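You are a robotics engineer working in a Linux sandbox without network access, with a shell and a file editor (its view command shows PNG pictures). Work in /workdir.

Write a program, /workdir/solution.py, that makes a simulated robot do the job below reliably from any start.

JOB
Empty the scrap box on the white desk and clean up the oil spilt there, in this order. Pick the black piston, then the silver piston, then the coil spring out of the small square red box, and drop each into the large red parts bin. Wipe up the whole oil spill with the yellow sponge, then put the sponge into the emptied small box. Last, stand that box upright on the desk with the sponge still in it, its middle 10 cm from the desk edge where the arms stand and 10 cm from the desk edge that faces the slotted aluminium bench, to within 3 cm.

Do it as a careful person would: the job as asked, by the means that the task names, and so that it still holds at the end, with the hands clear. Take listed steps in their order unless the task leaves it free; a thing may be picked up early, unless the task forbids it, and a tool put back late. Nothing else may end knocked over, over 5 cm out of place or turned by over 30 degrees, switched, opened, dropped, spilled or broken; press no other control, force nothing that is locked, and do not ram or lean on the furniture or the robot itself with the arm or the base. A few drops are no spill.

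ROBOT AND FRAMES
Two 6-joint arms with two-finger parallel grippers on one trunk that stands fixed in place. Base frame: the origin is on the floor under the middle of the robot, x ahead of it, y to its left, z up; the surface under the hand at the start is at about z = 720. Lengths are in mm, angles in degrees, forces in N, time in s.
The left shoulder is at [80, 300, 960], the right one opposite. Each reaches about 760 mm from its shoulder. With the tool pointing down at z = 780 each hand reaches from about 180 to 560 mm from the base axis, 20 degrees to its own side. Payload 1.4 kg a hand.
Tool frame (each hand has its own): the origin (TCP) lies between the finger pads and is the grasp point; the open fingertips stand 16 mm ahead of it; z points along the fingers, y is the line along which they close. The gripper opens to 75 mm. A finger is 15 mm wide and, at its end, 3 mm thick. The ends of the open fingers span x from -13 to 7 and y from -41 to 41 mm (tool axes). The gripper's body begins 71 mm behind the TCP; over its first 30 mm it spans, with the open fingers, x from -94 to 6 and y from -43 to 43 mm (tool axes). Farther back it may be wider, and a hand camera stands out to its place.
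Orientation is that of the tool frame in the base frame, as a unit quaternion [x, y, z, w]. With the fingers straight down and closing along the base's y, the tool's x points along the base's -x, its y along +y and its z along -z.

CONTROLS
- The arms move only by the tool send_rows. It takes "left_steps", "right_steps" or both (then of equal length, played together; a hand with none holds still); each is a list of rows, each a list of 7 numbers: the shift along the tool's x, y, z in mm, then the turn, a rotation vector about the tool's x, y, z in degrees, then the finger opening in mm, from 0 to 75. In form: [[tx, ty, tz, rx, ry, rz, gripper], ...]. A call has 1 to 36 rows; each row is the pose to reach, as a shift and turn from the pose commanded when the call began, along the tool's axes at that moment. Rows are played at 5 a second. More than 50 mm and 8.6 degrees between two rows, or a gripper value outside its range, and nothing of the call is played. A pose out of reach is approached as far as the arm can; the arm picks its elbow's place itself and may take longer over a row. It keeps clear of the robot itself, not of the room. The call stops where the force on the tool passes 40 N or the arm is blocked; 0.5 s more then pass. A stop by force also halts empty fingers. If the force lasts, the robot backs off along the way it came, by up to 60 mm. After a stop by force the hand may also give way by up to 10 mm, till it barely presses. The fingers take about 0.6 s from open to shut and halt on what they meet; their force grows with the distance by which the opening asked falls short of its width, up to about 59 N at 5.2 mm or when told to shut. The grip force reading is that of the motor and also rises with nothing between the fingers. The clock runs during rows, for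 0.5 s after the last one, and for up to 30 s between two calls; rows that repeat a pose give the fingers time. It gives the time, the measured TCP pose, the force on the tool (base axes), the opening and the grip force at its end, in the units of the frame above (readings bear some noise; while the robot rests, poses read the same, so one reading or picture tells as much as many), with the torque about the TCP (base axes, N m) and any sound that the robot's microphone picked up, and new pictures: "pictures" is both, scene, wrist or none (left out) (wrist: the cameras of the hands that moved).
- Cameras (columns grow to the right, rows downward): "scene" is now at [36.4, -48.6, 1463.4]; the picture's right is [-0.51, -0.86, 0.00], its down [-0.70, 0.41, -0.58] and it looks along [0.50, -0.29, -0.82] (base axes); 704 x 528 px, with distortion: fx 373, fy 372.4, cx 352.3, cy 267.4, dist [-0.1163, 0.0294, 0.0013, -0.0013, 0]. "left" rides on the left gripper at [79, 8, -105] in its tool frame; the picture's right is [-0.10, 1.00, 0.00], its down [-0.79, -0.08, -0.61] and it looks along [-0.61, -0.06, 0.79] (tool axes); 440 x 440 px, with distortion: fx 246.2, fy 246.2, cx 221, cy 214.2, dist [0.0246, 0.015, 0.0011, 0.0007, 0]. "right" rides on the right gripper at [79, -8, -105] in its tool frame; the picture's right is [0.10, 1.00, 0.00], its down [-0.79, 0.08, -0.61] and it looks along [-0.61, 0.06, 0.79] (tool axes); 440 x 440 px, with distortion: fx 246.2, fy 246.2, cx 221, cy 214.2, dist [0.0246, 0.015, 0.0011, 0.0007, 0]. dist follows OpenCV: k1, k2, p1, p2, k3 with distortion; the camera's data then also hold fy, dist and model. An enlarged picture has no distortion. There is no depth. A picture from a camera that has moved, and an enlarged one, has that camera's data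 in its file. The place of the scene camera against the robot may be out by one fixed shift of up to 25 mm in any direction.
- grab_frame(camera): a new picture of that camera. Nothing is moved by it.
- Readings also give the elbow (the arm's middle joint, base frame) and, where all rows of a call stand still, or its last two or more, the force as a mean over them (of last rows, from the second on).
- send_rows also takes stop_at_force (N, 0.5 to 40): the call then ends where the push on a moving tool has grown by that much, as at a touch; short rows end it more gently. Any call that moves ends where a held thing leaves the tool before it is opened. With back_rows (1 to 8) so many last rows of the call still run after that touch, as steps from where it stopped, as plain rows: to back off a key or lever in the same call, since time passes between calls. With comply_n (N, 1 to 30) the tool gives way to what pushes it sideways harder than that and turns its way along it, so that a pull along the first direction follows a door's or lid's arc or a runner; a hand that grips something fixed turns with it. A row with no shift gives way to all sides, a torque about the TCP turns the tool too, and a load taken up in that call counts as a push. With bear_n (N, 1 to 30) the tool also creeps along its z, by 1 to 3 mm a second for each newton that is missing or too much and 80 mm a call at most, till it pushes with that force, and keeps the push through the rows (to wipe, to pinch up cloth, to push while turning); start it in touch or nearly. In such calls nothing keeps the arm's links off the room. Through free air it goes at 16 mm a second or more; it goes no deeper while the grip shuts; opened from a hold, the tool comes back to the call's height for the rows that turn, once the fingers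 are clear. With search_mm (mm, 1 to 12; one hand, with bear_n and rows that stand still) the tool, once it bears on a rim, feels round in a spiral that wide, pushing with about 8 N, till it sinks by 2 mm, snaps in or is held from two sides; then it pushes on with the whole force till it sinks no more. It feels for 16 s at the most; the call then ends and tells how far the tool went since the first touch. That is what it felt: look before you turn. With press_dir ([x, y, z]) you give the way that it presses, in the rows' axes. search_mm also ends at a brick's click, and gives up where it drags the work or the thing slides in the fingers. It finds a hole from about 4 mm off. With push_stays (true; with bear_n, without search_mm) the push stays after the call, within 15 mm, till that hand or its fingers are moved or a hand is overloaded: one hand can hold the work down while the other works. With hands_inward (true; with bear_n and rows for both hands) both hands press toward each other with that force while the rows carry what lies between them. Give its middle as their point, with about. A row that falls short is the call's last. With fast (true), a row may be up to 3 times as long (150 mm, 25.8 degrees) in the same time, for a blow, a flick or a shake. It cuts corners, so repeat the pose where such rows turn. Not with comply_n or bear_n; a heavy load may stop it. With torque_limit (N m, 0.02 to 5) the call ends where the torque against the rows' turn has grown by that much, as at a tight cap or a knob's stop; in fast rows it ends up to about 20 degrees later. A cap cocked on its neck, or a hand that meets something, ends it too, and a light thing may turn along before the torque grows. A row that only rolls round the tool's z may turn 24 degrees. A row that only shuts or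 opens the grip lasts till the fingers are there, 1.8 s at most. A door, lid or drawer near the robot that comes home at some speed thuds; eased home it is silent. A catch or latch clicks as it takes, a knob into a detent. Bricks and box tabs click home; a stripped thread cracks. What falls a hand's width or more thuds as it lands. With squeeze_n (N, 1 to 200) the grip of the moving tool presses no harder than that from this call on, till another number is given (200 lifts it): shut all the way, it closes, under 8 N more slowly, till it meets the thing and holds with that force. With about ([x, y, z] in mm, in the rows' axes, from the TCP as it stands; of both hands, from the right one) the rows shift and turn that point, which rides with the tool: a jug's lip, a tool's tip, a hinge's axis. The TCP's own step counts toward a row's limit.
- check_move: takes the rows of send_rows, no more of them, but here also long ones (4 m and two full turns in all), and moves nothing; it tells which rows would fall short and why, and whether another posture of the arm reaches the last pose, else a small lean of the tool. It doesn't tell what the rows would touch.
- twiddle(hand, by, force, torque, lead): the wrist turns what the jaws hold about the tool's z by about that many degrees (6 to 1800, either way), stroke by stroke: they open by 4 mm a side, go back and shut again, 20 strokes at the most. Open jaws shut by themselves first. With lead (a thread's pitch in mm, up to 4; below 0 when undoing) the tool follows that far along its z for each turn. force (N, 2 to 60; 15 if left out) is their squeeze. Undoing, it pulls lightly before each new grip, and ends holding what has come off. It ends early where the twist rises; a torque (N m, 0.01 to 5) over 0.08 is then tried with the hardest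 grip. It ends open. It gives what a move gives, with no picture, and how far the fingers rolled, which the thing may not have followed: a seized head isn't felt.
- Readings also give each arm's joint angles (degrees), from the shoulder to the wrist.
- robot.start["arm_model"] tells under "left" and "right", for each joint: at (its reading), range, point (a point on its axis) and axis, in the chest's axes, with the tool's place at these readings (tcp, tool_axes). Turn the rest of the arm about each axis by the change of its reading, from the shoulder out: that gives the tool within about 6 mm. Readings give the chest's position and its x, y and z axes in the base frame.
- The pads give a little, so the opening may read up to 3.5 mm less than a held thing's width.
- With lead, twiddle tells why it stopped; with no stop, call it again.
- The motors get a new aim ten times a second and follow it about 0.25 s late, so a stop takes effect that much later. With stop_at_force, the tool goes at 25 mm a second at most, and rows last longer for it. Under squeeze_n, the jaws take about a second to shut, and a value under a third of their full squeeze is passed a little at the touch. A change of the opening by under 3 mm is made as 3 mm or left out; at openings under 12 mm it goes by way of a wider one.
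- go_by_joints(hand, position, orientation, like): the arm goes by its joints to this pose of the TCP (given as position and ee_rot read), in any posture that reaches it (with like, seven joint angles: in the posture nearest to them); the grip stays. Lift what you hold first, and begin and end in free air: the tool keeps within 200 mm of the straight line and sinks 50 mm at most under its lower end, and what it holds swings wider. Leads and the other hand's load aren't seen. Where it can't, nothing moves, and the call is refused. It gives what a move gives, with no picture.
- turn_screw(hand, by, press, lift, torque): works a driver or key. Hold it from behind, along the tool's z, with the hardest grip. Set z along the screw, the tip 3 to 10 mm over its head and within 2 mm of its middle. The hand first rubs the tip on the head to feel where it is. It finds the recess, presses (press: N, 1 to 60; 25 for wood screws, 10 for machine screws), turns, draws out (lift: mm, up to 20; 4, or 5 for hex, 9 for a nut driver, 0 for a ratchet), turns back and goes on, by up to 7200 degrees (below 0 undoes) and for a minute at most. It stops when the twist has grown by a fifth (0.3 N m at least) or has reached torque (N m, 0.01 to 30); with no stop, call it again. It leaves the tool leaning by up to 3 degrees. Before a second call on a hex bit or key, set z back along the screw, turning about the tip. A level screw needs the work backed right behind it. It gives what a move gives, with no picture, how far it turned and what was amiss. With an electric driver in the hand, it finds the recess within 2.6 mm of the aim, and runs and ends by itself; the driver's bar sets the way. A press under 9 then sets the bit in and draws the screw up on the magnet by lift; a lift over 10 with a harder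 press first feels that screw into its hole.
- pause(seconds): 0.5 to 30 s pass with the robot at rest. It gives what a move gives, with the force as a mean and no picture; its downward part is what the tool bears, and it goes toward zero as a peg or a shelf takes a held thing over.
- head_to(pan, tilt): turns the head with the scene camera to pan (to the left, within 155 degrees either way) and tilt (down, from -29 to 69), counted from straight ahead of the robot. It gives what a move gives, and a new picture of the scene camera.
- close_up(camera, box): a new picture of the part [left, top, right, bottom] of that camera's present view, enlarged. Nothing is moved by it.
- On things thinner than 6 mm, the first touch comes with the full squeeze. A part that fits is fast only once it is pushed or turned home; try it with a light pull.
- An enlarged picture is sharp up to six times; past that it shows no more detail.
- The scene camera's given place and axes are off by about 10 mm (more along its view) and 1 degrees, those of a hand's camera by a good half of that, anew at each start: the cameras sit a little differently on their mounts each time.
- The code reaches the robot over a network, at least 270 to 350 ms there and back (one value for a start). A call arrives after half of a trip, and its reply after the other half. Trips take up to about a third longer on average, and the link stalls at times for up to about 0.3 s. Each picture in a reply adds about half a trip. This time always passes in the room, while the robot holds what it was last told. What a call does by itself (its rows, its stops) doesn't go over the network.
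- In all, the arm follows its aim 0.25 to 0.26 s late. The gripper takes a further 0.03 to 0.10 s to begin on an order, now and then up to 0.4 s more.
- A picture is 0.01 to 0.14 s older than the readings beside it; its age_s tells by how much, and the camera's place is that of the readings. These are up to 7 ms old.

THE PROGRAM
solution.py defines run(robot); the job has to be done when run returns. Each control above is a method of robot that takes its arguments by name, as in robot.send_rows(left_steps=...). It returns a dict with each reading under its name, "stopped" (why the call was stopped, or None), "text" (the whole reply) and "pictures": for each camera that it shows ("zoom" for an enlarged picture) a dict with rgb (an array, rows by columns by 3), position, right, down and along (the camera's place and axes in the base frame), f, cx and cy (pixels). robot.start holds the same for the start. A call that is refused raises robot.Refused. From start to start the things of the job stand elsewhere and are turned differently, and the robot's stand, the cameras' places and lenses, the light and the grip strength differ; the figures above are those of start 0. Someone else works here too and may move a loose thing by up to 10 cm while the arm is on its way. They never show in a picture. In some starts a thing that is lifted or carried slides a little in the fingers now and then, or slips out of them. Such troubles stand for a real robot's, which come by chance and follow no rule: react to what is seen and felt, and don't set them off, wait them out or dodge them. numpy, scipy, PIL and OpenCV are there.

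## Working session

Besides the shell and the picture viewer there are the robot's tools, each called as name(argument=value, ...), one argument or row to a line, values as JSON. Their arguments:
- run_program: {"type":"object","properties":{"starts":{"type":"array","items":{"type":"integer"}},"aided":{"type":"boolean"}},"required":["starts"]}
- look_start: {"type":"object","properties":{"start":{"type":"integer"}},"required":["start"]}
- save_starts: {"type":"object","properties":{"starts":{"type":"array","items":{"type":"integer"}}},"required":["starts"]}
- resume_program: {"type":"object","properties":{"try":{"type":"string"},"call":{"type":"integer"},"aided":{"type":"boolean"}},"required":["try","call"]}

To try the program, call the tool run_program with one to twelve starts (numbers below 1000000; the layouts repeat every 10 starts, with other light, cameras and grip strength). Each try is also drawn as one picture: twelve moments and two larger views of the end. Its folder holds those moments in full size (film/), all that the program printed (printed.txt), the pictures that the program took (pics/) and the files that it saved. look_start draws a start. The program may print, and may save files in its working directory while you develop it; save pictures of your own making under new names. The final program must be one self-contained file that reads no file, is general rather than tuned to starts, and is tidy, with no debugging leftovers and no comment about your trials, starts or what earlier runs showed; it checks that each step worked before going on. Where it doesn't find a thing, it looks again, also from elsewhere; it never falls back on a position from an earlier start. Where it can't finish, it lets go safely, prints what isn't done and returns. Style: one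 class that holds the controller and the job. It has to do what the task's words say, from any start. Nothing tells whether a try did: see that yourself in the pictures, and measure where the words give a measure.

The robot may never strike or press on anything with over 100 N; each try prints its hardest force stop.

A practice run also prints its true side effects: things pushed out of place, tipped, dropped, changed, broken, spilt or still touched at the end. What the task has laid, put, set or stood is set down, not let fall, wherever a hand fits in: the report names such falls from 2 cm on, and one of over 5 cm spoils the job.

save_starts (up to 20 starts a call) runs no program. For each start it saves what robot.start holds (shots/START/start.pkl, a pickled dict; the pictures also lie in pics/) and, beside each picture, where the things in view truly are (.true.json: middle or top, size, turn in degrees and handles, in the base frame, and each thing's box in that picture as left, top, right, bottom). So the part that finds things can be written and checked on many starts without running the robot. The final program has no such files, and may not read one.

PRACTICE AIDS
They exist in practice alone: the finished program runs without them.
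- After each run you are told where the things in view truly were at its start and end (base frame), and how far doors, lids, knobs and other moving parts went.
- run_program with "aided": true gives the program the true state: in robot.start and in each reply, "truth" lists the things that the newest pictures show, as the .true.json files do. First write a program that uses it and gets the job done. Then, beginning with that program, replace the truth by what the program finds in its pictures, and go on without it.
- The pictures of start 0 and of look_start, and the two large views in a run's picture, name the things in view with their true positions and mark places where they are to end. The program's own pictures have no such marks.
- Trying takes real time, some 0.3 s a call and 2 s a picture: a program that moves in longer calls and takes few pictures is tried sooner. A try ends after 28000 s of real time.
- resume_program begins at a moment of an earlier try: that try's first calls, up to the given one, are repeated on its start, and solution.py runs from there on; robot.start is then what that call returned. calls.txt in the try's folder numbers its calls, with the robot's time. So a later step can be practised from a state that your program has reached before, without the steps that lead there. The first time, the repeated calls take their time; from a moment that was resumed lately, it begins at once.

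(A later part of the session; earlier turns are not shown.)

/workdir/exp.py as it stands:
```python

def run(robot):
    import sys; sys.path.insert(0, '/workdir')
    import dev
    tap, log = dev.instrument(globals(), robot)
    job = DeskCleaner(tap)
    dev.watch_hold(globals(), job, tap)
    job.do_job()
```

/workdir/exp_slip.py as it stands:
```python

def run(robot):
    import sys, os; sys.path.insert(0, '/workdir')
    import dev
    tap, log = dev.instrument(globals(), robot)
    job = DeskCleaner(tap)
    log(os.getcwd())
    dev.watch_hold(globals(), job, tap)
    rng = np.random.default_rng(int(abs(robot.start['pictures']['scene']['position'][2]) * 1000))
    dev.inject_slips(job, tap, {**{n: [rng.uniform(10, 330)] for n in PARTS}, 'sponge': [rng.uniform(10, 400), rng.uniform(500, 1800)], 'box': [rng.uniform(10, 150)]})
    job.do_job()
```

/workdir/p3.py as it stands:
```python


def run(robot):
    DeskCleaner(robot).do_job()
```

```bash
cd /workdir && ls && wc -l p1.py p2.py p3.py exp.py exp_slip.py dev.py && cat p1.py
```

```text
__pycache__
dev.py
ed.py
errs.py
exp.py
exp_full.py
exp_slip.py
lg.sh
mont.py
oilpics.sh
p1.py
p2.py
p3.py
pics
probe.py
runs
shots
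solution.py
start0
summ.py
tmp
tparts.py
vis.py
  448 p1.py
  866 p2.py
    4 p3.py
    8 exp.py
   11 exp_slip.py
  107 dev.py
 1444 total
"""Empty the scrap box into the parts bin, wipe up the oil, pack the sponge into the box and stand it at the desk's corner.

The right arm does the work. The head camera tells where things are on the desk; the hand camera, calibrated on the
fingertips, guides the last centimetres. A hand pose is [x, y, z, yaw, pitch, lean] (all angles 0: fingers down,
closing along y); a thing's place is [x, y, z of its foot, yaw]. Lengths are in mm, angles in degrees.
"""
from functools import partial
from itertools import product
from types import SimpleNamespace

import cv2
import numpy as np
from scipy import ndimage
from scipy.optimize import least_squares
from scipy.spatial.transform import Rotation

DESK, CLUTTER = 720.0, 22.0                                 # the desk's level, and the height of flat things on it
BOX, BIN, SPONGE = (75, 75, 40), (148, 232, 124), (65, 42, 22)
BOX_FLOOR, BOX_WALL = 4.0, 2.8
# The parts as cylinders along their axis: (from, to, radius).
PARTS = {"black piston": ((0, 5, 10), (5, 22, 4)), "silver piston": ((0, 5, 8), (5, 22, 4)), "coil spring": ((0, 16, 7.5),)}
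WORK_AREA = ((180, 980), (-560, 170))                       # the right arm's side of the room, in x and y
HEAD = dict(pan=-20, tilt=57)
PARK = np.array([300, -420, 960, -25, 15, 0.0])             # out of the head camera's way
TIP = np.array([6.0, 1.15, 15.5])                           # the corner of a shut finger that the hand camera sees
PAD = np.array([-1.5, 0, 11.0])                             # where the fingers pinch a small thing
JOINT_LAG = np.array([0.16, 0.55, 0.32, 0.25, 0.22, 0.3])   # friction: how far each joint trails its command
UP = np.array([0, 0, 1.0, 0, 0, 0])


# ---------------------------------------------------------------- geometry

def turn(rotvec):
    return Rotation.from_rotvec(rotvec, degrees=True).as_matrix()


def rotvec_of(matrix):
    return Rotation.from_matrix(matrix).as_rotvec(degrees=True)


def wrap(angle, period=360):
    return (angle + period / 2) % period - period / 2


def length(v):
    return np.linalg.norm(v, axis=-1)


def unit(v):
    return v / (length(v)[..., None] + 1e-9)


def axes_of(pose):
    angles = np.stack([pose[..., 3], pose[..., 5], 180 - pose[..., 4]], -1)
    return Rotation.from_euler("ZXY", angles, degrees=True).as_matrix()


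def pose_of(position, axes):
    yaw, lean, nod = Rotation.from_matrix(axes).as_euler("ZXY", degrees=True)
    return np.r_[position, yaw, wrap(180 - nod), lean]


def poses_at(points, angles, in_tool):
    """The hand poses with these angles that bring a point of the tool to the given points."""
    poses = np.c_[np.zeros((len(angles), 3)), angles]
    poses[:, :3] = points - (axes_of(poses) @ np.asarray(in_tool, float)[..., None])[..., 0]
    return poses


def placed(points, place):
    return np.asarray(points) @ turn([0, 0, place[3]]).T + place[:3]


def local(points, place):
    return (np.asarray(points) - place[:3]) @ turn([0, 0, place[3]])


def in_work_area(points):
    low, high = np.array(WORK_AREA).T
    return ((points[..., :2] > low) & (points[..., :2] < high)).all(-1)


def corners(size, grow=0.0, radius=4.0):
    """Corner points of an upright block with rounded edges."""
    a = np.radians([0, 45, 90])
    quarter = np.array(size[:2]) / 2 + grow - radius + radius * np.c_[np.cos(a), np.sin(a)]
    return np.array([[x * i, y * j, z] for (x, y), i, j, z in product(quarter, (1, -1), (1, -1), (0, size[2]))])


def walls(size, step, heights, inset=0.0):
    """Points on the four walls of an upright block."""
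    a, b = np.array(size[:2]) / 2 - inset
    ring = [(x, s * b) for x in np.linspace(-a, a, int(2 * a / step) + 2) for s in (1, -1)]
    ring += [(s * a, y) for y in np.linspace(-b, b, int(2 * b / step) + 2) for s in (1, -1)]
    return np.array([(x, y, z) for x, y in ring for z in heights])


def part_rings(name, lying, count=2):
    """For each cylinder of a part, rings of points along it. A lying part points along x."""
    cylinders = PARTS[name]
    a = np.radians(np.arange(0, 360, 20))
    rings = np.array([[np.c_[r * np.cos(a), r * np.sin(a), np.full(len(a), z)] for z in np.linspace(z0, z1, count)]
                      for z0, z1, r in cylinders])
    if lying:
        (_, _, thick), (z0, z1, thin) = cylinders[0], cylinders[-1]
        rings = (rings - [0, 0, z1 / 2]) @ turn([0, 90 + np.degrees(np.arctan2(thick - thin, z1 - z0)), 0]).T
        rings[..., 2] -= rings[..., 2].min()
    return rings


def finger_back(h):
    """The tool x of a finger's slanted edge, h behind its tip."""
    return np.interp(h, [0, 30, 40, 50, 57], [-4, -38, -52, -78, -98])


def finger_thickness(h):
    return np.interp(h, [0, 23, 62], [2.3, 7.5, 29])


def in_tool_axes(points, poses):
    return (points - poses[:, None, :3]) @ axes_of(poses)


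def finger_gap(points, poses, opening, shutting=False):
    """For each pose, how far the fingers stay from the points, if need be while they shut."""
    x, y, z = np.moveaxis(in_tool_axes(points, poses), -1, 0)
    h, out = 16 - z, abs(y) - np.reshape(opening, (-1, 1)) / 2
    beyond = [x - 6.5, (finger_back(h) - x) * 0.6, -98 - x, (out - finger_thickness(h)) * 0.95, -h, h - 87]
    return np.max(beyond if shutting else [*beyond, -out], 0).min(1)


def body_gap(points, poses, load=None):
    """For each pose, how far the gripper's body, wrist, camera and load stay from the points and the desk."""
    blocks = [((-98, -45, -101), (7, 45, -71)), ((-85, -40, -260), (-5, 40, -101)),
              ((-10, -18, -135), (70, 2, -105)), ((62, -30, -145), (112, 14, -92))]
    ends = np.array([c for low, high in blocks for c in product(*zip(low, high))])
    gaps = [(axes_of(poses)[:, 2] @ ends.T).min(1) + poses[:, 2] - DESK - CLUTTER]
    seen = in_tool_axes(points, poses)
    for low, high in blocks + ([] if load is None else [load]):
        gaps.append(np.maximum(low - seen, seen - high).max(-1).min(1))
    return np.min(gaps, 0)


# ---------------------------------------------------------------- pictures

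def view_of(picture):
    axes = Rotation.from_matrix(np.array([picture[k] for k in ("right", "down", "along")]).T).as_matrix()
    return SimpleNamespace(rgb=cv2.GaussianBlur(picture["rgb"].astype(np.float32), (0, 0), 0.8), axes=axes, f=picture["f"],
                           eye=np.array(picture["position"], float), centre=np.array([picture["cx"], picture["cy"]]))


def project(view, points):
    seen = (np.asarray(points) - view.eye) @ view.axes
    return view.centre + view.f * seen[..., :2] / np.maximum(seen[..., 2:], 10.0)


def rays(view, pixels):
    xy = (np.asarray(pixels, float) - view.centre) / view.f
    return np.concatenate([xy, np.ones_like(xy[..., :1])], -1) @ view.axes.T


def on_plane(view, pixels, z):
    way = rays(view, pixels)
    return view.eye + way * (z - view.eye[2]) / np.minimum(way[..., 2:], -1e-3)


def ground(view, z):
    """Where each pixel's ray meets the level z."""
    return on_plane(view, np.moveaxis(np.indices(view.rgb.shape[:2])[::-1], 0, -1), z)


def points_of(view, mask, z, step=4.0):
    """What a mask covers on the level z, as points of a grid."""
    points = on_plane(view, np.argwhere(mask)[:, ::-1], z)
    return np.unique(np.round((points - [0, 0, z]) / step), axis=0) * step + [0, 0, z]


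def pixels_per_mm(view, point):
    return view.f / max((point[:3] - view.eye) @ view.axes[:, 2], 50.0)


def sample(image, pixels):
    """The picture's values at a grid of pixels; NaN outside it."""
    pixels = np.clip(pixels, -9, 9999).astype(np.float32)
    return cv2.remap(image.astype(np.float32), pixels, None, cv2.INTER_LINEAR, borderValue=(np.nan,) * 3)


def level_grid(middle, half, step):
    """A level square of points; x grows with the row, y with the column."""
    ticks = np.arange(-round(half / step), round(half / step) + 1) * step
    return np.stack(np.meshgrid(ticks, ticks, [0.0], indexing="ij"), -1)[:, :, 0] + middle[:3]


def silhouette(view, points):
    mask = np.zeros(view.rgb.shape[:2], np.uint8)
    cv2.fillConvexPoly(mask, cv2.convexHull(project(view, points).round().astype(np.int32)), 1)
    return mask > 0


def white_balance(rgb):
    """The gains that make the bright, plain surfaces of a picture grey."""
    light = rgb.min(-1)
    low, high = np.percentile(light, [70, 90])
    grey = rgb[(light >= low) & (light <= high)].mean(0)
    return grey.mean() / grey


def redness(rgb):
    rest = rgb[..., 1:].max(-1)
    return (rgb[..., 0] - rest) / (rgb[..., 0] + rest + 10)


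def yellowness(rgb):
    both = rgb[..., :2].min(-1)
    return (both - rgb[..., 2]) / (both + rgb[..., 2] + 10)


def is_red(rgb):
    return ndimage.binary_opening(redness(rgb) > 0.17)


def is_yellow(rgb):
    return ndimage.binary_opening((yellowness(rgb) > 0.3) & (rgb[..., 0] > 0.85 * rgb[..., 1]), iterations=2)


def is_coloured(rgb):
    return (redness(rgb) > 0.12) | (yellowness(rgb) > 0.2) | (redness(rgb[..., [1, 0, 2]]) > 0.07)


def grown(mask, pixels):
    return ndimage.maximum_filter(mask, 2 * int(pixels) + 1)


def largest(mask):
    labels, count = ndimage.label(mask)
    return labels == 1 + np.argmax(np.bincount(labels.ravel())[1:]) if count else mask


def outline_points(mask, shade):
    """Sub-pixel points of a mask's outline, where it borders on the bright desk."""
    points, light = [np.zeros((0, 2))], np.percentile(shade, 80)
    steps = np.arange(-4, 4.1, 0.5)
    for contour in cv2.findContours(mask.astype(np.uint8), cv2.RETR_EXTERNAL, cv2.CHAIN_APPROX_NONE)[0]:
        if len(contour) < 40:
            continue
        line = ndimage.gaussian_filter1d(contour[:, 0].astype(float), 2, axis=0, mode="wrap")
        out = unit(np.roll(line, -3, 0) - np.roll(line, 3, 0))[::2, ::-1] * [-1, 1]
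        across = sample(shade, line[::2, None] + steps[:, None] * out[:, None])
        inner, outer = across[:, :3].mean(1), across[:, -3:].mean(1)
        clear = np.isfinite(across).all(1) & (outer > inner + 10) & (outer > 0.45 * light)
        inside = ((outer[clear, None] - across[clear]) / (outer - inner)[clear, None]).clip(0, 1)
        points.append(line[::2][clear] + out[clear] * (inside.sum(1) * 0.5 - 4.25)[:, None])
    return np.concatenate(points)


def outside_by(shape, pixels):
    """How far each pixel lies outside the convex hull of the shape's pixels."""
    hull = shape[cv2.convexHull(shape.astype(np.float32), returnPoints=False)[:, 0]]
    out = unit(np.roll(hull, -1, 0) - hull)[:, ::-1] * [1, -1]
    return (pixels @ out.T - (hull * out).sum(1)).max(1)


def fit_block(view, mask, size, guess=None, rise=0.0):
    """The place of a block on the desk whose outline fits the mask, or None. rise: how unsure the desk's height is."""
    edge = outline_points(mask, view.rgb[..., 2])
    if len(edge) < 25:
        return None
    shape = corners(size)
    middle = on_plane(view, np.argwhere(mask).mean(0)[::-1], DESK + size[2] / 2)
    slack = max(pixels_per_mm(view, middle) * max(size) / 85, 0.9)
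    starts = [[*middle[:2], 0, yaw] for yaw in range(0, 90 if size[0] == size[1] else 180, 30)]

    def place_of(fit):
        return fit * [1, 1, rise, 1] + [0, 0, DESK, 0]

    def misfit(fit):
        return np.r_[outside_by(project(view, placed(shape, place_of(fit))), edge) / slack, np.full(25, fit[2] / 5)]

    fits = [least_squares(misfit, start, loss="soft_l1", max_nfev=25).x for start in starts]
    fits += [] if guess is None else [guess * [1, 1, 0, 1]]
    best = min((least_squares(misfit, fit, loss="cauchy", max_nfev=25) for fit in fits), key=lambda fit: fit.cost)
    filled = mask[silhouette(view, placed(shape, place_of(best.x)))]
    if (abs(best.fun[:len(edge)]) < 2.5).mean() < 0.45 or filled.sum() < 0.25 * filled.size + 1:
        return None
    return place_of(best.x)


def box_edges(eye):
    """Points on the small box's clearly seen edges, each with the edge's way and the way in which the red fades."""
    rows, bead = [], BOX_WALL / 2
    for out in np.array([[1.0, 0, 0], [0, 1, 0], [-1, 0, 0], [0, -1, 0]]):
        along = np.cross([0, 0, 1], out)
        rim = out * (BOX[0] / 2 - bead) + [0, 0, BOX[2] - bead]
        side = unit(np.cross(along, eye - rim))
        wall_seen = eye @ out - BOX[0] / 2 > 0.15 * length(eye)
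        lines = [(rim - bead * side, -out), (out * BOX[0] / 2 + [0, 0, 0.3] if wall_seen else rim + bead * side, out)]
        rows += [(point + s * along, along, fade) for point, fade in lines for s in np.linspace(-30, 30, 16)]
    return np.array(rows).transpose(1, 0, 2)


def refine_box(view, place):
    """Snap the box's edges to the picture: its foot's middle, its axes, and the share of the edges that was found."""
    red = view.rgb[..., 0] - view.rgb[..., 1]
    scale, upright = pixels_per_mm(view, place), turn([0, 0, place[3]])
    fit = np.r_[place[:3], 0, 0, 0]

    def pixels(points, fit):
        return project(view, points @ (turn(fit[3:]) @ upright).T + fit[:3])

    def miss(fit):
        return ((pixels(points, fit) - found) * normal).sum(1) / scale

    def cost(fit):
        off = miss(fit)
        return np.r_[weight * np.sign(off) * np.sqrt(np.log1p((off / 0.4) ** 2)), fit[3:5] / 1.5, (fit[2] - DESK) / 10]

    for reach in (3.0, 2.0, 1.2, 1.2):
        points, along, fade = box_edges((view.eye - fit[:3]) @ turn(fit[3:]) @ upright)
        at = pixels(points, fit)
        normal = unit(pixels(points + along, fit) - at)[:, ::-1] * [1, -1]
        normal *= np.sign(((pixels(points + fade, fit) - at) * normal).sum(1))[:, None]
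        steps = np.arange(-reach * scale - 2, reach * scale + 2, 0.25)
        line = at[:, None] + steps[:, None] * normal[:, None]
        fall = np.nan_to_num(sample(red, line - normal[:, None]) - sample(red, line + normal[:, None]))
        peak, height = fall.argmax(1), fall.max(1)
        weight = (height / (0.4 * np.percentile(height, 85) + 1)).clip(0, 1) * (peak > 0) * (peak < len(steps) - 1)
        found = at + steps[peak, None] * normal
        fit = least_squares(cost, fit).x
    return fit[:3], turn(fit[3:]) @ upright, ((abs(miss(fit)) < 0.6) & (weight > 0.3)).mean()


def find_desk_edge(view, inside, heading):
    """The first long, straight step down in brightness from a point on the desk: (outward normal, offset) or None."""
    grey = np.maximum(redness(view.rgb), yellowness(view.rgb)) < 0.04
    shade = np.where(grey, np.log(view.rgb.mean(-1) + 5), np.nan)
    out, along, angles = np.arange(0, 600.0), np.arange(-90, 90.0, 3), heading + np.arange(-15, 15.1, 0.5)
    steps = []
    for angle in angles:
        grid = placed(np.stack(np.meshgrid(out, along, [0.0], indexing="ij"), -1)[:, :, 0], [*inside[:2], DESK, angle])
        strip = sample(shade, project(view, grid))
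        steps.append(np.percentile(np.nan_to_num(strip[:-4] - strip[4:]), 25, axis=1))
    steps = np.array(steps)
    strong = np.flatnonzero(steps.max(0) > 0.04)
    if not len(strong):
        return None
    near = steps[:, strong[0]:strong[0] + 12]
    i, j = np.unravel_index(near.argmax(), near.shape)
    normal = turn([0, 0, angles[i]])[:2, 0]
    return normal, normal @ inside[:2] + out[strong[0] + j] + 2


def without_details(image, size):
    """The picture without its bright details that are under this many pixels wide."""
    shape = cv2.MORPH_ELLIPSE if size < 25 else cv2.MORPH_RECT
    return cv2.morphologyEx(image.astype(np.float32), cv2.MORPH_OPEN, cv2.getStructuringElement(shape, (int(size) | 1,) * 2))


def darkness(view, size):
    """How much darker each pixel is than its surroundings of this many pixels."""
    shade = -np.log(view.rgb.mean(-1) + 5)
    return shade - without_details(shade, size)


def oil_stains(view, desk):
    """Which of the desk's pixels are tinted by oil, and which are hidden by other things."""
    tint, light = yellowness(view.rgb), view.rgb.mean(-1)
    things = is_coloured(view.rgb) | (light < 0.45 * np.percentile(light[desk], 75))
    hidden = grown(things, 1 + 5 * pixels_per_mm(view, on_plane(view, view.centre, DESK)))
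    return ndimage.binary_opening((tint > np.median(tint[desk & ~things]) + 0.025) & desk & ~hidden), hidden


def likeness(view, name, visible, scale, in_box):
    """How much each pixel looks like the part, and not like the inside of the red box or the desk."""
    red, green = view.rgb[..., 0], view.rgb[..., 1]
    if name == "coil spring":
        wires = [-without_details(-shade, 3 * scale) - without_details(shade, 3 * scale) for shade in np.log([red + 30, green + 30])]
        return (5 * (np.max(wires, 0) - 2 * np.median(wires))).clip(0, 1)
    if not in_box:
        return (darkness(view, 36 * scale) - 0.5).clip(0, 1)
    level = np.percentile(red[visible], 75)
    if name == "black piston":
        return (2 - (red - green) / (0.11 * level)).clip(0, 1) * (red < 0.55 * level)
    green = np.where(visible, green, 255)
    return (2 * (without_details(green, 1.8 * scale) - without_details(green, 24 * scale)) / level - 0.2).clip(0, 1)


def edge_field(image, faint):
    """At each pixel a vector at twice the angle of the edge there; it is short where the edge is faint."""
    dx, dy = np.nan_to_num(np.gradient(np.atleast_3d(image), axis=(0, 1)))
    doubled = ((dx + 1j * dy) ** 2).mean(-1)
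    return (np.dstack([doubled.real, doubled.imag]) / (abs(doubled) + faint ** 2)[..., None]).astype(np.float32)


def part_template(view, name, lying, place, half, step):
    """How a part looks from the camera, drawn on the level on which it stands."""
    side = 2 * round(half / step) + 1
    canvas = np.zeros((side, side), np.float32)

    def drawn(points):
        flat = on_plane(view, project(view, placed(points.reshape(-1, 3), place)), place[2]) - place[:3]
        return ((flat[:, 1::-1] / step + side // 2) * 16).round().astype(np.int32)

    if name == "coil spring":
        rings = part_rings(name, lying, 16)[0]
        cv2.polylines(canvas, [drawn(ring) for ring in rings * 0.93 + rings.mean((0, 1)) * 0.07], True, 1.0, 2, shift=4)
    else:
        mirrors = name == "silver piston" and not lying     # its upright sides take the colour of the ground
        for rings in part_rings(name, lying):
            cv2.fillConvexPoly(canvas, cv2.convexHull(drawn(rings)), 0.35 if mirrors else 1.0, shift=4)
            cv2.fillConvexPoly(canvas, cv2.convexHull(drawn(rings[-1])), 1.0, shift=4)
    return cv2.GaussianBlur(canvas, (0, 0), 0.5 / step)


def match_part(view, name, visible, middle, reach, in_box):
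    """The part's best match within reach of the middle. Bare metal on the desk is matched by its edges."""
    step, half, by_edges = 0.5, 36, name == "silver piston" and not in_box
    grid = level_grid(middle, reach + half, step)
    at = project(view, grid)
    seen = (sample(visible, at) > 0.99).astype(np.float32)
    shades = np.where(visible[..., None], np.log(view.rgb + 30), np.nan)
    if by_edges:
        image = edge_field(sample(shades, at), 0.02)
    else:
        image = np.nan_to_num(sample(likeness(view, name, visible, pixels_per_mm(view, middle), in_box), at)) * seen
    image = np.atleast_3d(cv2.GaussianBlur(image, (0, 0), 0.8))
    margin = round(half / step)
    grid = grid[margin:-margin, margin:-margin]

    def match(lying, place):
        template = part_template(view, name, lying, place, half, step)
        window = ndimage.binary_fill_holes(ndimage.binary_dilation(template > 0.1, iterations=6)).astype(np.float32)
        template = edge_field(template, 0.2) if by_edges else template[..., None]
        weight = length(template) ** 2
        both, own, power = (cv2.matchTemplate(a, b, cv2.TM_CCORR)
                            for a, b in ((image, template), (seen, weight), (length(image) ** 2, window)))
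        own = np.maximum(own, 0.6 * weight.sum())
        score = both / np.sqrt(own * (power + 0.05 * weight.sum())) * (2 if by_edges else 1)
        i, j = np.unravel_index(score.argmax(), score.shape)
        return SimpleNamespace(name=name, lying=lying, place=np.r_[grid[i, j], place[3]], score=score[i, j], strength=(both / own)[i, j])

    upright = match(False, match(False, np.r_[middle[:3], 0]).place)
    if name == "coil spring":                               # lying, its coils show as parallel lines
        lines = edge_field(sample(shades, project(view, level_grid(upright.place + [0, 0, 8, 0], 10, 0.25))), 1.0)
        x, y = lines.sum((0, 1)) / (length(lines).sum() + 1e-9)
        return match(True, np.r_[upright.place[:3], np.degrees(np.arctan2(y, x)) / 2]) if np.hypot(x, y) > 0.43 else upright
    lying = max((match(True, np.r_[middle[:3], yaw]) for yaw in range(0, 360, 20)), key=lambda part: part.score)
    lying = max((match(True, lying.place + [0, 0, 0, d]) for d in (-10, -5, 0, 5, 10)), key=lambda part: part.score)
    return lying if lying.score > upright.score + 0.03 else upright
```

```bash
cd /workdir && sed -n 1,420p p2.py
```

```text
# ---------------------------------------------------------------- the controller and the job

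class DeskCleaner:
    def __init__(self, robot):
        self.robot = robot
        start = robot.start
        model = start["arm_model"]["right"]
        chest, chest_axes = np.array(start["chest position"]), np.array(start["chest axes"])
        used = np.any(model["axis"], axis=1)
        limits = np.array(model["range"])[used] + [5, -5]
        limits[2, 0] = 36                                   # keep the elbow well bent
        self.arm = SimpleNamespace(at=np.array(model["at"])[used], limits=limits, used=used,
                                   pivots=np.array(model["point"])[used] @ chest_axes + chest,
                                   hinges=unit(np.array(model["axis"])[used] @ chest_axes),
                                   tcp=np.array(model["tcp"]) @ chest_axes + chest,
                                   axes=(np.array(model["tool_axes"]) @ chest_axes).T)
        self.slant, self.rise = np.eye(3), np.zeros(3)      # the true hand pose against its reading
        self.command = None                                 # the joint angles that the motors aim at, if known
        self.take_readings(start)
        self.opening = min(self.width, 75.0)
        camera = view_of(start["pictures"]["right"])
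        self.gains = {"right": white_balance(camera.rgb)}
        camera.eye, camera.axes = (camera.eye - self.position) @ self.axes, self.axes.T @ camera.axes
        self.hand_camera, self.camera_mount = camera, camera.eye
        self.head_camera, self.head_shift = None, np.zeros(3)
        self.box = self.bin = self.sponge = self.edges = self.goal = None
        self.first_overview = self.last_overview = None
        self.spill = self.oil = np.zeros((0, 3))            # where oil was at first, and where it still is
        self.held, self.hold = None, None                   # what the hand holds, and how
        self.parts = list(PARTS)                            # those that are not yet in the bin
        self.lost = []                                      # those that slipped and are neither in the box nor on the desk

    # ------------------------------------------------------------ arm

    def take_readings(self, reply):
        self.position = np.array(reply["right_position"], float)
        self.axes = Rotation.from_quat(reply["right_ee_rot"]).as_matrix()
        self.joints = np.array(reply["right_joint angles"])[self.arm.used]
        self.width, self.grip = reply["right_grip_width"], reply["right_grip_force"]

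    @property
    def pose(self):
        return pose_of(self.position + self.rise, self.slant @ self.axes)

    def bearing(self, point):
        x, y = point[:2] - self.arm.pivots[0, :2]
        return np.degrees(np.arctan2(y, x))

    def kinematics(self, joints):
        """The tool's position, axes and Jacobian for each set of joint angles."""
        spin, shift = np.tile(np.eye(3), (len(joints), 1, 1)), np.zeros((len(joints), 3))
        pivots, hinges = [], []
        for pivot, hinge, angle in zip(self.arm.pivots, self.arm.hinges, (joints - self.arm.at).T):
            pivots.append(spin @ pivot + shift)
            hinges.append(spin @ hinge)
            spin = spin @ turn(angle[:, None] * hinge)
            shift = pivots[-1] - spin @ pivot
        tcp = spin @ self.arm.tcp + shift
        columns = [np.c_[np.radians(np.cross(hinge, tcp - pivot)), hinge] for pivot, hinge in zip(pivots, hinges)]
        return tcp, spin @ self.arm.axes, np.stack(columns, -1)

    def solve(self, poses):
        """The joint angles that come nearest to each pose, and by how much they miss it."""
        def toward(error, pull):
            return np.linalg.solve(pull @ pull.transpose(0, 2, 1) + 0.05 * np.eye(6), pull @ error[..., None])[..., 0]

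        position, axes = poses[:, :3] - self.rise, self.slant.T @ axes_of(poses)
        low, high = np.minimum(self.arm.limits[:, 0], self.joints), np.maximum(self.arm.limits[:, 1], self.joints)
        joints, weight = np.tile(self.arm.at.clip(low, high), (len(poses), 1)), np.array([1, 1, 1, 4, 4, 4.0])
        for _ in range(16):
            tcp, tool, jacobian = self.kinematics(joints)
            error = np.c_[position - tcp, rotvec_of(axes @ tool.transpose(0, 2, 1))] * weight
            pull = jacobian.transpose(0, 2, 1) * weight
            free = np.where(toward(error, pull) > 0, joints < high, joints > low)
            step = toward(error, pull * free[..., None])
            joints = np.clip(joints + step * 20 / np.maximum(abs(step).max(1, keepdims=True), 20), low, high)
        return joints, length(error)

    def best(self, poses, merit, lift=0.0):
        """The index of the pose with the most merit that is within reach, also when lifted; None if there is none."""
        order = np.argsort(-merit)[:np.isfinite(merit).sum()]
        for chunk in np.split(order, range(150, len(order), 150)) if len(order) else []:
            fine = self.solve(poses[chunk])[1] + self.solve(poses[chunk] + lift * UP)[1] < 1
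            if fine.any():
                return chunk[fine.argmax()]
        return None

    def room(self, poses, opening, touching=None):
        """For each pose, the hand's distance from the things on the desk. The fingers may touch the named one."""
        gaps = [np.full(len(poses), 100.0)]
        for name, place, size, spare in (("bin", self.bin, BIN, 12), ("box", self.box, BOX, 0), ("sponge", self.sponge, SPONGE, 0)):
            if place is not None and name != self.held:
                points = placed(walls(size, size[0] / 10, np.linspace(size[2], 15, size[2] // 35 + 1)), place)
                gaps.append(body_gap(points, poses, self.hold.block if self.held and name != touching else None) - spare)
                if name != touching:
                    gaps.append(finger_gap(points, poses, opening) - spare)
        return np.min(gaps, 0)

    def send(self, rows, **options):
        reply = self.robot.send_rows(right_steps=[[*map(float, row), float(self.opening)] for row in rows], **options)
        self.take_readings(reply)
        if reply["stopped"]:
            self.command = None
        return not reply["stopped"]

    def move(self, *poses, speed=150.0):
        """Go through the poses, leading each joint by its friction lag. False if the arm was stopped."""
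        path = np.array([self.pose, *poses])
        legs = np.diff(path, axis=0)
        times = np.r_[0, np.cumsum(np.maximum(length(legs[:, :3]) / speed, abs(legs[:, 3:]).sum(1) / 27) + 1e-3)]
        share = np.r_[np.linspace(0, 1, int(times[-1] * 5) + 6), 1, 1]
        steps = np.array([np.interp(times[-1] * share ** 2 * (3 - 2 * share), times, column) for column in path.T]).T
        for first in range(1, len(steps), 36):
            joints, _ = self.solve(np.vstack([self.pose, steps[first:first + 36]]))
            lags = [np.zeros(6) if self.command is None else self.command - joints[0]]
            for change in np.diff(joints, axis=0):
                lags.append(np.clip(lags[-1] + 10 * change, -JOINT_LAG, JOINT_LAG))
            position, axes, jacobian = self.kinematics(joints + lags)
            moved = self.send(np.c_[(position - position[0]) @ axes[0], rotvec_of(axes[0].T @ axes)][1:])
            behind = np.r_[position[-1] - self.position, rotvec_of(axes[-1] @ self.axes.T)]
            if not moved or length(behind[:3]) > 30:
                self.command = None
                return False
            sag = np.linalg.solve(jacobian[-1], behind) - lags[-1]
            self.command = joints[-1] + lags[-1] - (sag if self.command is None else sag.clip(-JOINT_LAG, JOINT_LAG) / 2)
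        return True

    def settle(self, pose, speed=60.0, within=(3, 1.5, 4)):
        """Get to a nearby pose, to within these distances along the tool's axes. False if the hand is held up."""
        for _ in range(3):
            off = self.pose - pose
            if (abs(off[:3] @ axes_of(pose)) < within).all() and length(off[3:]) < 2:
                break
            if not self.move(pose, speed=speed) or length((self.pose - pose)[:3]) > 10:
                return False
        return length((self.pose - pose)[:3]) < 7

    def travel(self, goal):
        """Go to a pose by the shortest way that keeps clear of the things on the desk."""
        def span(route):
            return length(np.diff(route[:, :3], axis=0)).sum()

        if self.command is None and self.pose[2] < PARK[2]:
            self.lift(15)
        start, routes = self.pose, []
        for lift, early, late in product((0, 25, 55, 100, 150), (0, 0.2, 0.4, 0.6, 1), (0, 0.4, 0.6, 0.8, 1)):
            if early <= late:
                routes.append(start + np.outer([0, early, late, 1], goal - start))
                routes[-1][1:3, 2] = max(start[2], goal[2]) + lift
        least, chosen = np.inf, None
        for route in sorted(routes, key=span):
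            if span(route) >= least:
                break
            along = np.concatenate([np.linspace(a, b, 14) for a, b in zip(route, route[1:])])
            room = self.room(along, self.width)
            wanted = np.min([room[end] - 1 + 0.3 * (length((along - along[end])[:, :3]) - 30).clip(0) for end in (0, -1)], 0)
            cost = span(route) + 100 * (wanted.clip(max=15) - room).clip(0).max()
            if cost < least:
                cost += 100 * max(self.solve(along)[1].max() - 1, 0)
            if cost < least:
                least, chosen = cost, route
        return self.move(*chosen[1:], speed=110.0 if self.held else 150.0)

    def lift(self, height):
        goal = self.pose + height * UP
        for _ in range(3):
            if self.pose[2] < goal[2] - 5:
                self.move(goal, speed=70.0)

    def park(self):
        """Take the arm out of the head camera's way. What it holds stays low over the bare desk."""
        pose = self.plan_set_down(self.free_spots(), PARK[:2] + [80, -60]) + 25 * UP if self.holds() else PARK
        if length(self.pose - pose) > 20:
            self.travel(pose)

    # ------------------------------------------------------------ holding things

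    def set_fingers(self, opening, squeeze=25):
        self.opening = opening
        for _ in range(3):
            if self.send(np.zeros((2, 6)), squeeze_n=squeeze):
                break

    def take_hold(self, name, place, shape):
        """Close the fingers on the thing at this place and note how it sits in the hand."""
        inside = in_tool_axes(np.vstack([place[:3], placed(shape, place)]), self.pose[None])[0]
        self.hold = SimpleNamespace(foot=inside[0], block=(inside.min(0), inside.max(0)), tilt=self.pose[4:], opening=self.opening)
        self.set_fingers(18.0 if name == "sponge" else 0.0, squeeze=200 if name in ("sponge", "box") else 25)
        self.held = name
        return self.holds()

    def holds(self):
        """Whether the fingers still have what they took."""
        there = {"sponge": self.grip > 2, "box": 0.6 < self.width < 15}.get(self.held, 3 < self.width < 26)
        if self.held and not there:
            self.let_go()
        return self.held is not None

    def let_go(self, opening=None):
        self.held = None
        self.set_fingers(opening or self.hold.opening)

    def poses_over(self, points, yaws):
        """Hand poses that stand the held thing on the points."""
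        return poses_at(points, np.c_[yaws, np.tile(self.hold.tilt, (len(yaws), 1))], self.hold.foot)

    def plan_set_down(self, spots, near):
        """A pose that stands the held thing on one of the desk's spots, as near to a point as there is room."""
        spots = spots[np.argsort(length(spots - near))[:40]]
        options = np.array([[*spot, DESK, self.bearing(spot) + yaw] for spot in spots for yaw in range(-90, 91, 15)])
        poses = self.poses_over(options[:, :3], options[:, 3])
        merit = (10 * np.minimum(self.room(poses, self.hold.opening), 15) - length(options[:, :2] - near)
                 - 0.2 * abs(poses[:, 3] - self.pose[3]))
        choice = self.best(poses, merit, lift=50)
        if choice is None:
            raise RuntimeError(f"there is no place within reach for the {self.held}")
        return poses[choice]

    def set_down(self, spots):
        """Stand the held thing on the nearest of these spots of the desk."""
        pose = self.plan_set_down(spots, self.pose[:2])
        for _ in range(3):
            arrived = self.travel(pose + 18 * UP)
            if not self.holds():
                break
            if arrived:
                self.move(pose - 4 * UP, speed=30.0)
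                self.let_go()
                break
        self.lift(50)

    # ------------------------------------------------------------ cameras

    def close_up(self, camera, wide, points):
        """An enlarged picture, white-balanced, of the part of a camera's view that holds the points."""
        size = np.array(wide.rgb.shape[1::-1])
        pixels = project(wide, points).clip(0, size)
        span = size * np.clip((np.ptp(pixels, axis=0) / size).max(), 1 / 7, 0.95)
        low = np.clip((pixels.min(0) + pixels.max(0) - span) / 2, 0, size - span)
        view = view_of(self.robot.close_up(camera=camera, box=[int(v) for v in (*low, *(low + span))])["pictures"]["zoom"])
        view.rgb *= self.gains.setdefault(camera, white_balance(view.rgb))
        return view

    def head_view(self, points):
        view = self.close_up("scene", self.head_camera, np.asarray(points) - self.head_shift)
        view.eye += self.head_shift
        return view

    def on_hand(self, view):
        """The view, placed where the hand camera is now."""
        axes = axes_of(self.pose)
        return SimpleNamespace(**{**vars(view), "eye": self.pose[:3] + axes @ self.hand_camera.eye, "axes": axes @ self.hand_camera.axes})

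    def hand_view(self, points):
        view = self.close_up("right", self.on_hand(self.hand_camera), points)
        self.axes = view.axes @ self.hand_camera.axes.T     # the picture's readings are newer than the last move's
        self.position = view.eye - self.axes @ self.camera_mount
        return self.on_hand(view)

    def from_tool(self, points):
        return np.asarray(points) @ axes_of(self.pose).T + self.pose[:3]

    def finger_mask(self, view):
        mask = np.zeros(view.rgb.shape[:2], bool)
        for side, heights in product((1, -1), ((-1, 23), (23, 62))):
            points = [[x, side * (self.width / 2 + y), 16 - h] for h in heights
                      for x in (7.5, finger_back(h)) for y in (-1, finger_thickness(h) + 1.5)]
            mask |= silhouette(view, self.from_tool(points))
        return mask

    def fingertip_pixel(self, view, tip):
        """The pixel of the fingertip that should lie at this point of the tool, or None."""
        found = project(view, self.from_tool(tip))
        ahead = project(view, self.from_tool(tip - self.hand_camera.axes[:, 1] * [1, 0, 1])) - found
        scale, ahead, light = length(ahead), unit(ahead), view.rgb.max(-1)
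        pixels = np.moveaxis(np.indices(light.shape)[::-1], 0, -1)
        for reach, level in ((32, 0.25), (7, 0.5)):
            near = length(pixels - found) < reach * scale
            dark, bright = np.percentile(light[near], [2, 60])
            finger = pixels[largest(near & (light < dark + level * (bright - dark)) & (redness(view.rgb) < 0.15))]
            if len(finger) < reach * scale ** 2 or dark > 0.7 * bright:
                return None
            out = finger @ ahead
            end = np.sort(out)[-3:].mean()
            middle = finger[out > end - 1.5 * scale].mean(0)
            found = middle + ahead * (end - middle @ ahead)
        return found

    def calibrate_hand_camera(self):
        """Find where the camera sits on the hand from the fingertips, seen twice against the bare desk."""
        self.set_fingers(75.0)
        spots, eyes = self.free_spots(), []
        for yaw in (-10, 10, -45, 45, 0, -75, 75):
            angles = [[self.bearing(spot) + yaw, 0, 0] for spot in spots]
            poses = poses_at(np.c_[spots, np.full(len(spots), DESK)], angles, [-33, 4, 80])
            choice = self.best(poses, np.where(self.room(poses, 75) > 15, -length(spots - self.goal), -np.inf))
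            if choice is None:
                continue
            self.travel(poses[choice])
            tips = np.array([(TIP + [0, self.width / 2, 0]) * [1, side, 1] for side in (1, -1)])
            view = self.hand_view(self.from_tool(tips * [1, 1.8, 1]))
            pixels = [self.fingertip_pixel(view, tip) for tip in tips]
            if any(pixel is None for pixel in pixels):
                continue
            across = [np.eye(3) - np.outer(way, way) for way in unit(rays(view, pixels)) @ axes_of(self.pose)]
            eye = np.linalg.solve(sum(across), sum(a @ tip for a, tip in zip(across, tips)))
            if length(across[0] @ (tips[0] - eye)) > 2 or length(eye - self.hand_camera.eye) > 45:
                continue
            for other in eyes:
                if length(eye - other) < 2:
                    self.hand_camera.eye = (eye + other) / 2
                    return
            eyes.append(eye)
        raise RuntimeError("the hand camera doesn't show the fingertips clearly")

    # ------------------------------------------------------------ finding things

    def overview(self):
        """A head picture of the work area, and the pixels that show this area."""
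        view = self.head_view([[x, y, DESK] + self.head_shift for x, y in product(*WORK_AREA)])
        return view, in_work_area(ground(view, DESK + 60))

    def survey(self):
        """With the arm out of the way, find the bin, the box and the sponge."""
        for nod in (0, 0, 4):
            self.park()
            if self.head_camera is None or nod:
                self.head_camera = view_of(self.robot.head_to(pan=HEAD["pan"], tilt=HEAD["tilt"] + nod)["pictures"]["scene"])
            view, area = self.overview()
            red = is_red(view.rgb) & area
            found_bin = fit_block(view, largest(red), BIN)
            if found_bin is None:
                continue
            box = fit_block(view, largest(red & ~silhouette(view, placed(corners(BIN, 6), found_bin))), BOX)
            if box is None:
                continue
            self.bin, self.box, self.last_overview = found_bin, box, view
            loose = self.held != "sponge" and not self.sponge_in_box(view)
            self.sponge = self.locate_sponge(view, largest(is_yellow(view.rgb) & area)) if loose else None
            return view
        raise RuntimeError("the parts bin and the small box are not both in sight")

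    def find_goal(self, view):
        """Find the point 10 cm from the desk's near edge and from its left edge, which faces the aluminium bench."""
        for inside in (self.box, self.sponge, self.bin - [170, 0, 0, 0]):
            near = inside is not None and find_desk_edge(view, inside, 180)
            left = near and find_desk_edge(view, inside[:2] + near[0] * (near[1] - near[0] @ inside[:2] - 110), 90)
            if left and abs(near[0] @ left[0]) < 0.06:
                self.edges = np.array([near[0], left[0]])
                self.goal = np.linalg.solve(self.edges, [near[1] - 100, left[1] - 100])
                return
        raise RuntimeError("the desk's edges are not in sight")

    def on_desk(self, points, margin):
        return ((points[..., :2] - self.goal) @ self.edges.T < 100 - margin).all(-1)

    def free_spots(self):
        """Points within reach and well away from the oil that have bare desk all around them."""
        grid = level_grid(np.r_[self.goal, DESK], 560, 5)
        rgb = np.nan_to_num(sample(self.last_overview.rgb, project(self.last_overview, grid)))
        desk, light = self.on_desk(grid, 0), rgb.mean(-1)
        if self.first_overview is not None:                 # the arm may hide what was bare at first
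            first = np.nan_to_num(sample(self.first_overview.rgb, project(self.first_overview, grid)))
            light = np.maximum(light, first.mean(-1))
        bare = desk & ~is_coloured(rgb) & (light > 0.55 * np.percentile(light[desk], 90))
        room, spots = 5 * ndimage.distance_transform_edt(bare)[::4, ::4].ravel(), grid[::4, ::4, :2].reshape(-1, 2)
        room = np.minimum(room, length(spots[:, None] - self.spill[::5, :2]).min(1, initial=999) - 60)
        room[length(spots - self.arm.pivots[0, :2]) > 500] = 0
        return spots[room >= min(room.max() - 12, 75)]

    def locate_box(self, view):
        """The box near where it was last seen: its foot's middle and its axes, or None."""
        red = is_red(view.rgb)
        red &= ~silhouette(view, placed(corners(BIN, 10), self.bin)) | silhouette(view, placed(corners(BOX, 3), self.box))
        red &= silhouette(view, placed(corners(BOX, 45), self.box))
        place = fit_block(view, red, BOX, guess=self.box, rise=8.0)
        if place is None:
            return None
        place[3] = self.box[3] + wrap(place[3] - self.box[3], 90)
        foot, axes, share = refine_box(view, place)
        return (foot, axes) if share > 0.35 and axes[2, 2] > 0.98 else None

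    def locate_sponge(self, view, yellow):
        """The sponge's place, or None. It is only a rough one if the sponge doesn't lie flat on the desk."""
        if len(points_of(view, yellow, DESK)) < 30:
            return None
        on_box = abs(local(points_of(view, yellow, DESK + BOX[2]).mean(0), self.box)[:2]).max() < BOX[0] / 2 - 5
        place = None if on_box else fit_block(view, yellow, SPONGE, rise=2.0 if view.eye[2] < DESK + 400 else 0.0)
        if place is None:
            foot = DESK + (25 if on_box else 0)
            points = points_of(view, yellow, foot + 16, 2.0)[:, :2]
            x, y = np.linalg.eigh(np.cov(points.T))[1][:, 1]
            place = np.r_[points.mean(0), foot, np.degrees(np.arctan2(y, x))]
        return place

    def see_box(self):
        """Measure the box with the hand camera. As it stands level, it also tells the hand's true height and tilt."""
        view = self.hand_view(placed(corners(BOX, 14), self.box))
        found = self.locate_box(view)
        if found is None or abs(self.rise[2] + DESK - found[0][2]) > 30:
            return None
        foot, axes = found
        level = turn(np.degrees(np.cross(axes[:, 2], [0, 0, 1])))
        foot = self.pose[:3] + level @ (foot - self.pose[:3])
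        self.slant, self.rise = level @ self.slant, self.rise + [0, 0, DESK - foot[2]]
        self.box = np.r_[foot[:2], DESK, self.box[3] + wrap(rotvec_of(level @ axes)[2] - self.box[3])]
        return self.on_hand(view)

    def look_at(self, point, half, side=0):
        """Bring the hand camera steeply over a place of this half-width, from the given side if the arm can."""
        options = np.array(list(product(range(-90, 91, 15), (0, 8, 16, 24, 32), (185, 215, 260))), float)
        angles = np.c_[self.bearing(point) + options[:, 0], options[:, 1], np.zeros(len(options))]
        back = half + (options[:, 2] - 35) * np.tan(np.radians(options[:, 1]))
        way = np.radians(angles[:, 0])
        eyes = np.c_[point[0] - back * np.cos(way), point[1] - back * np.sin(way), DESK + options[:, 2]]
        poses = poses_at(eyes, angles, self.hand_camera.eye)
        merit = 10 * np.minimum(self.room(poses, self.width), 18) - back - options[:, 2] / 2 - 0.5 * abs(options[:, 0] - side)
        choice = self.best(poses, merit)
```

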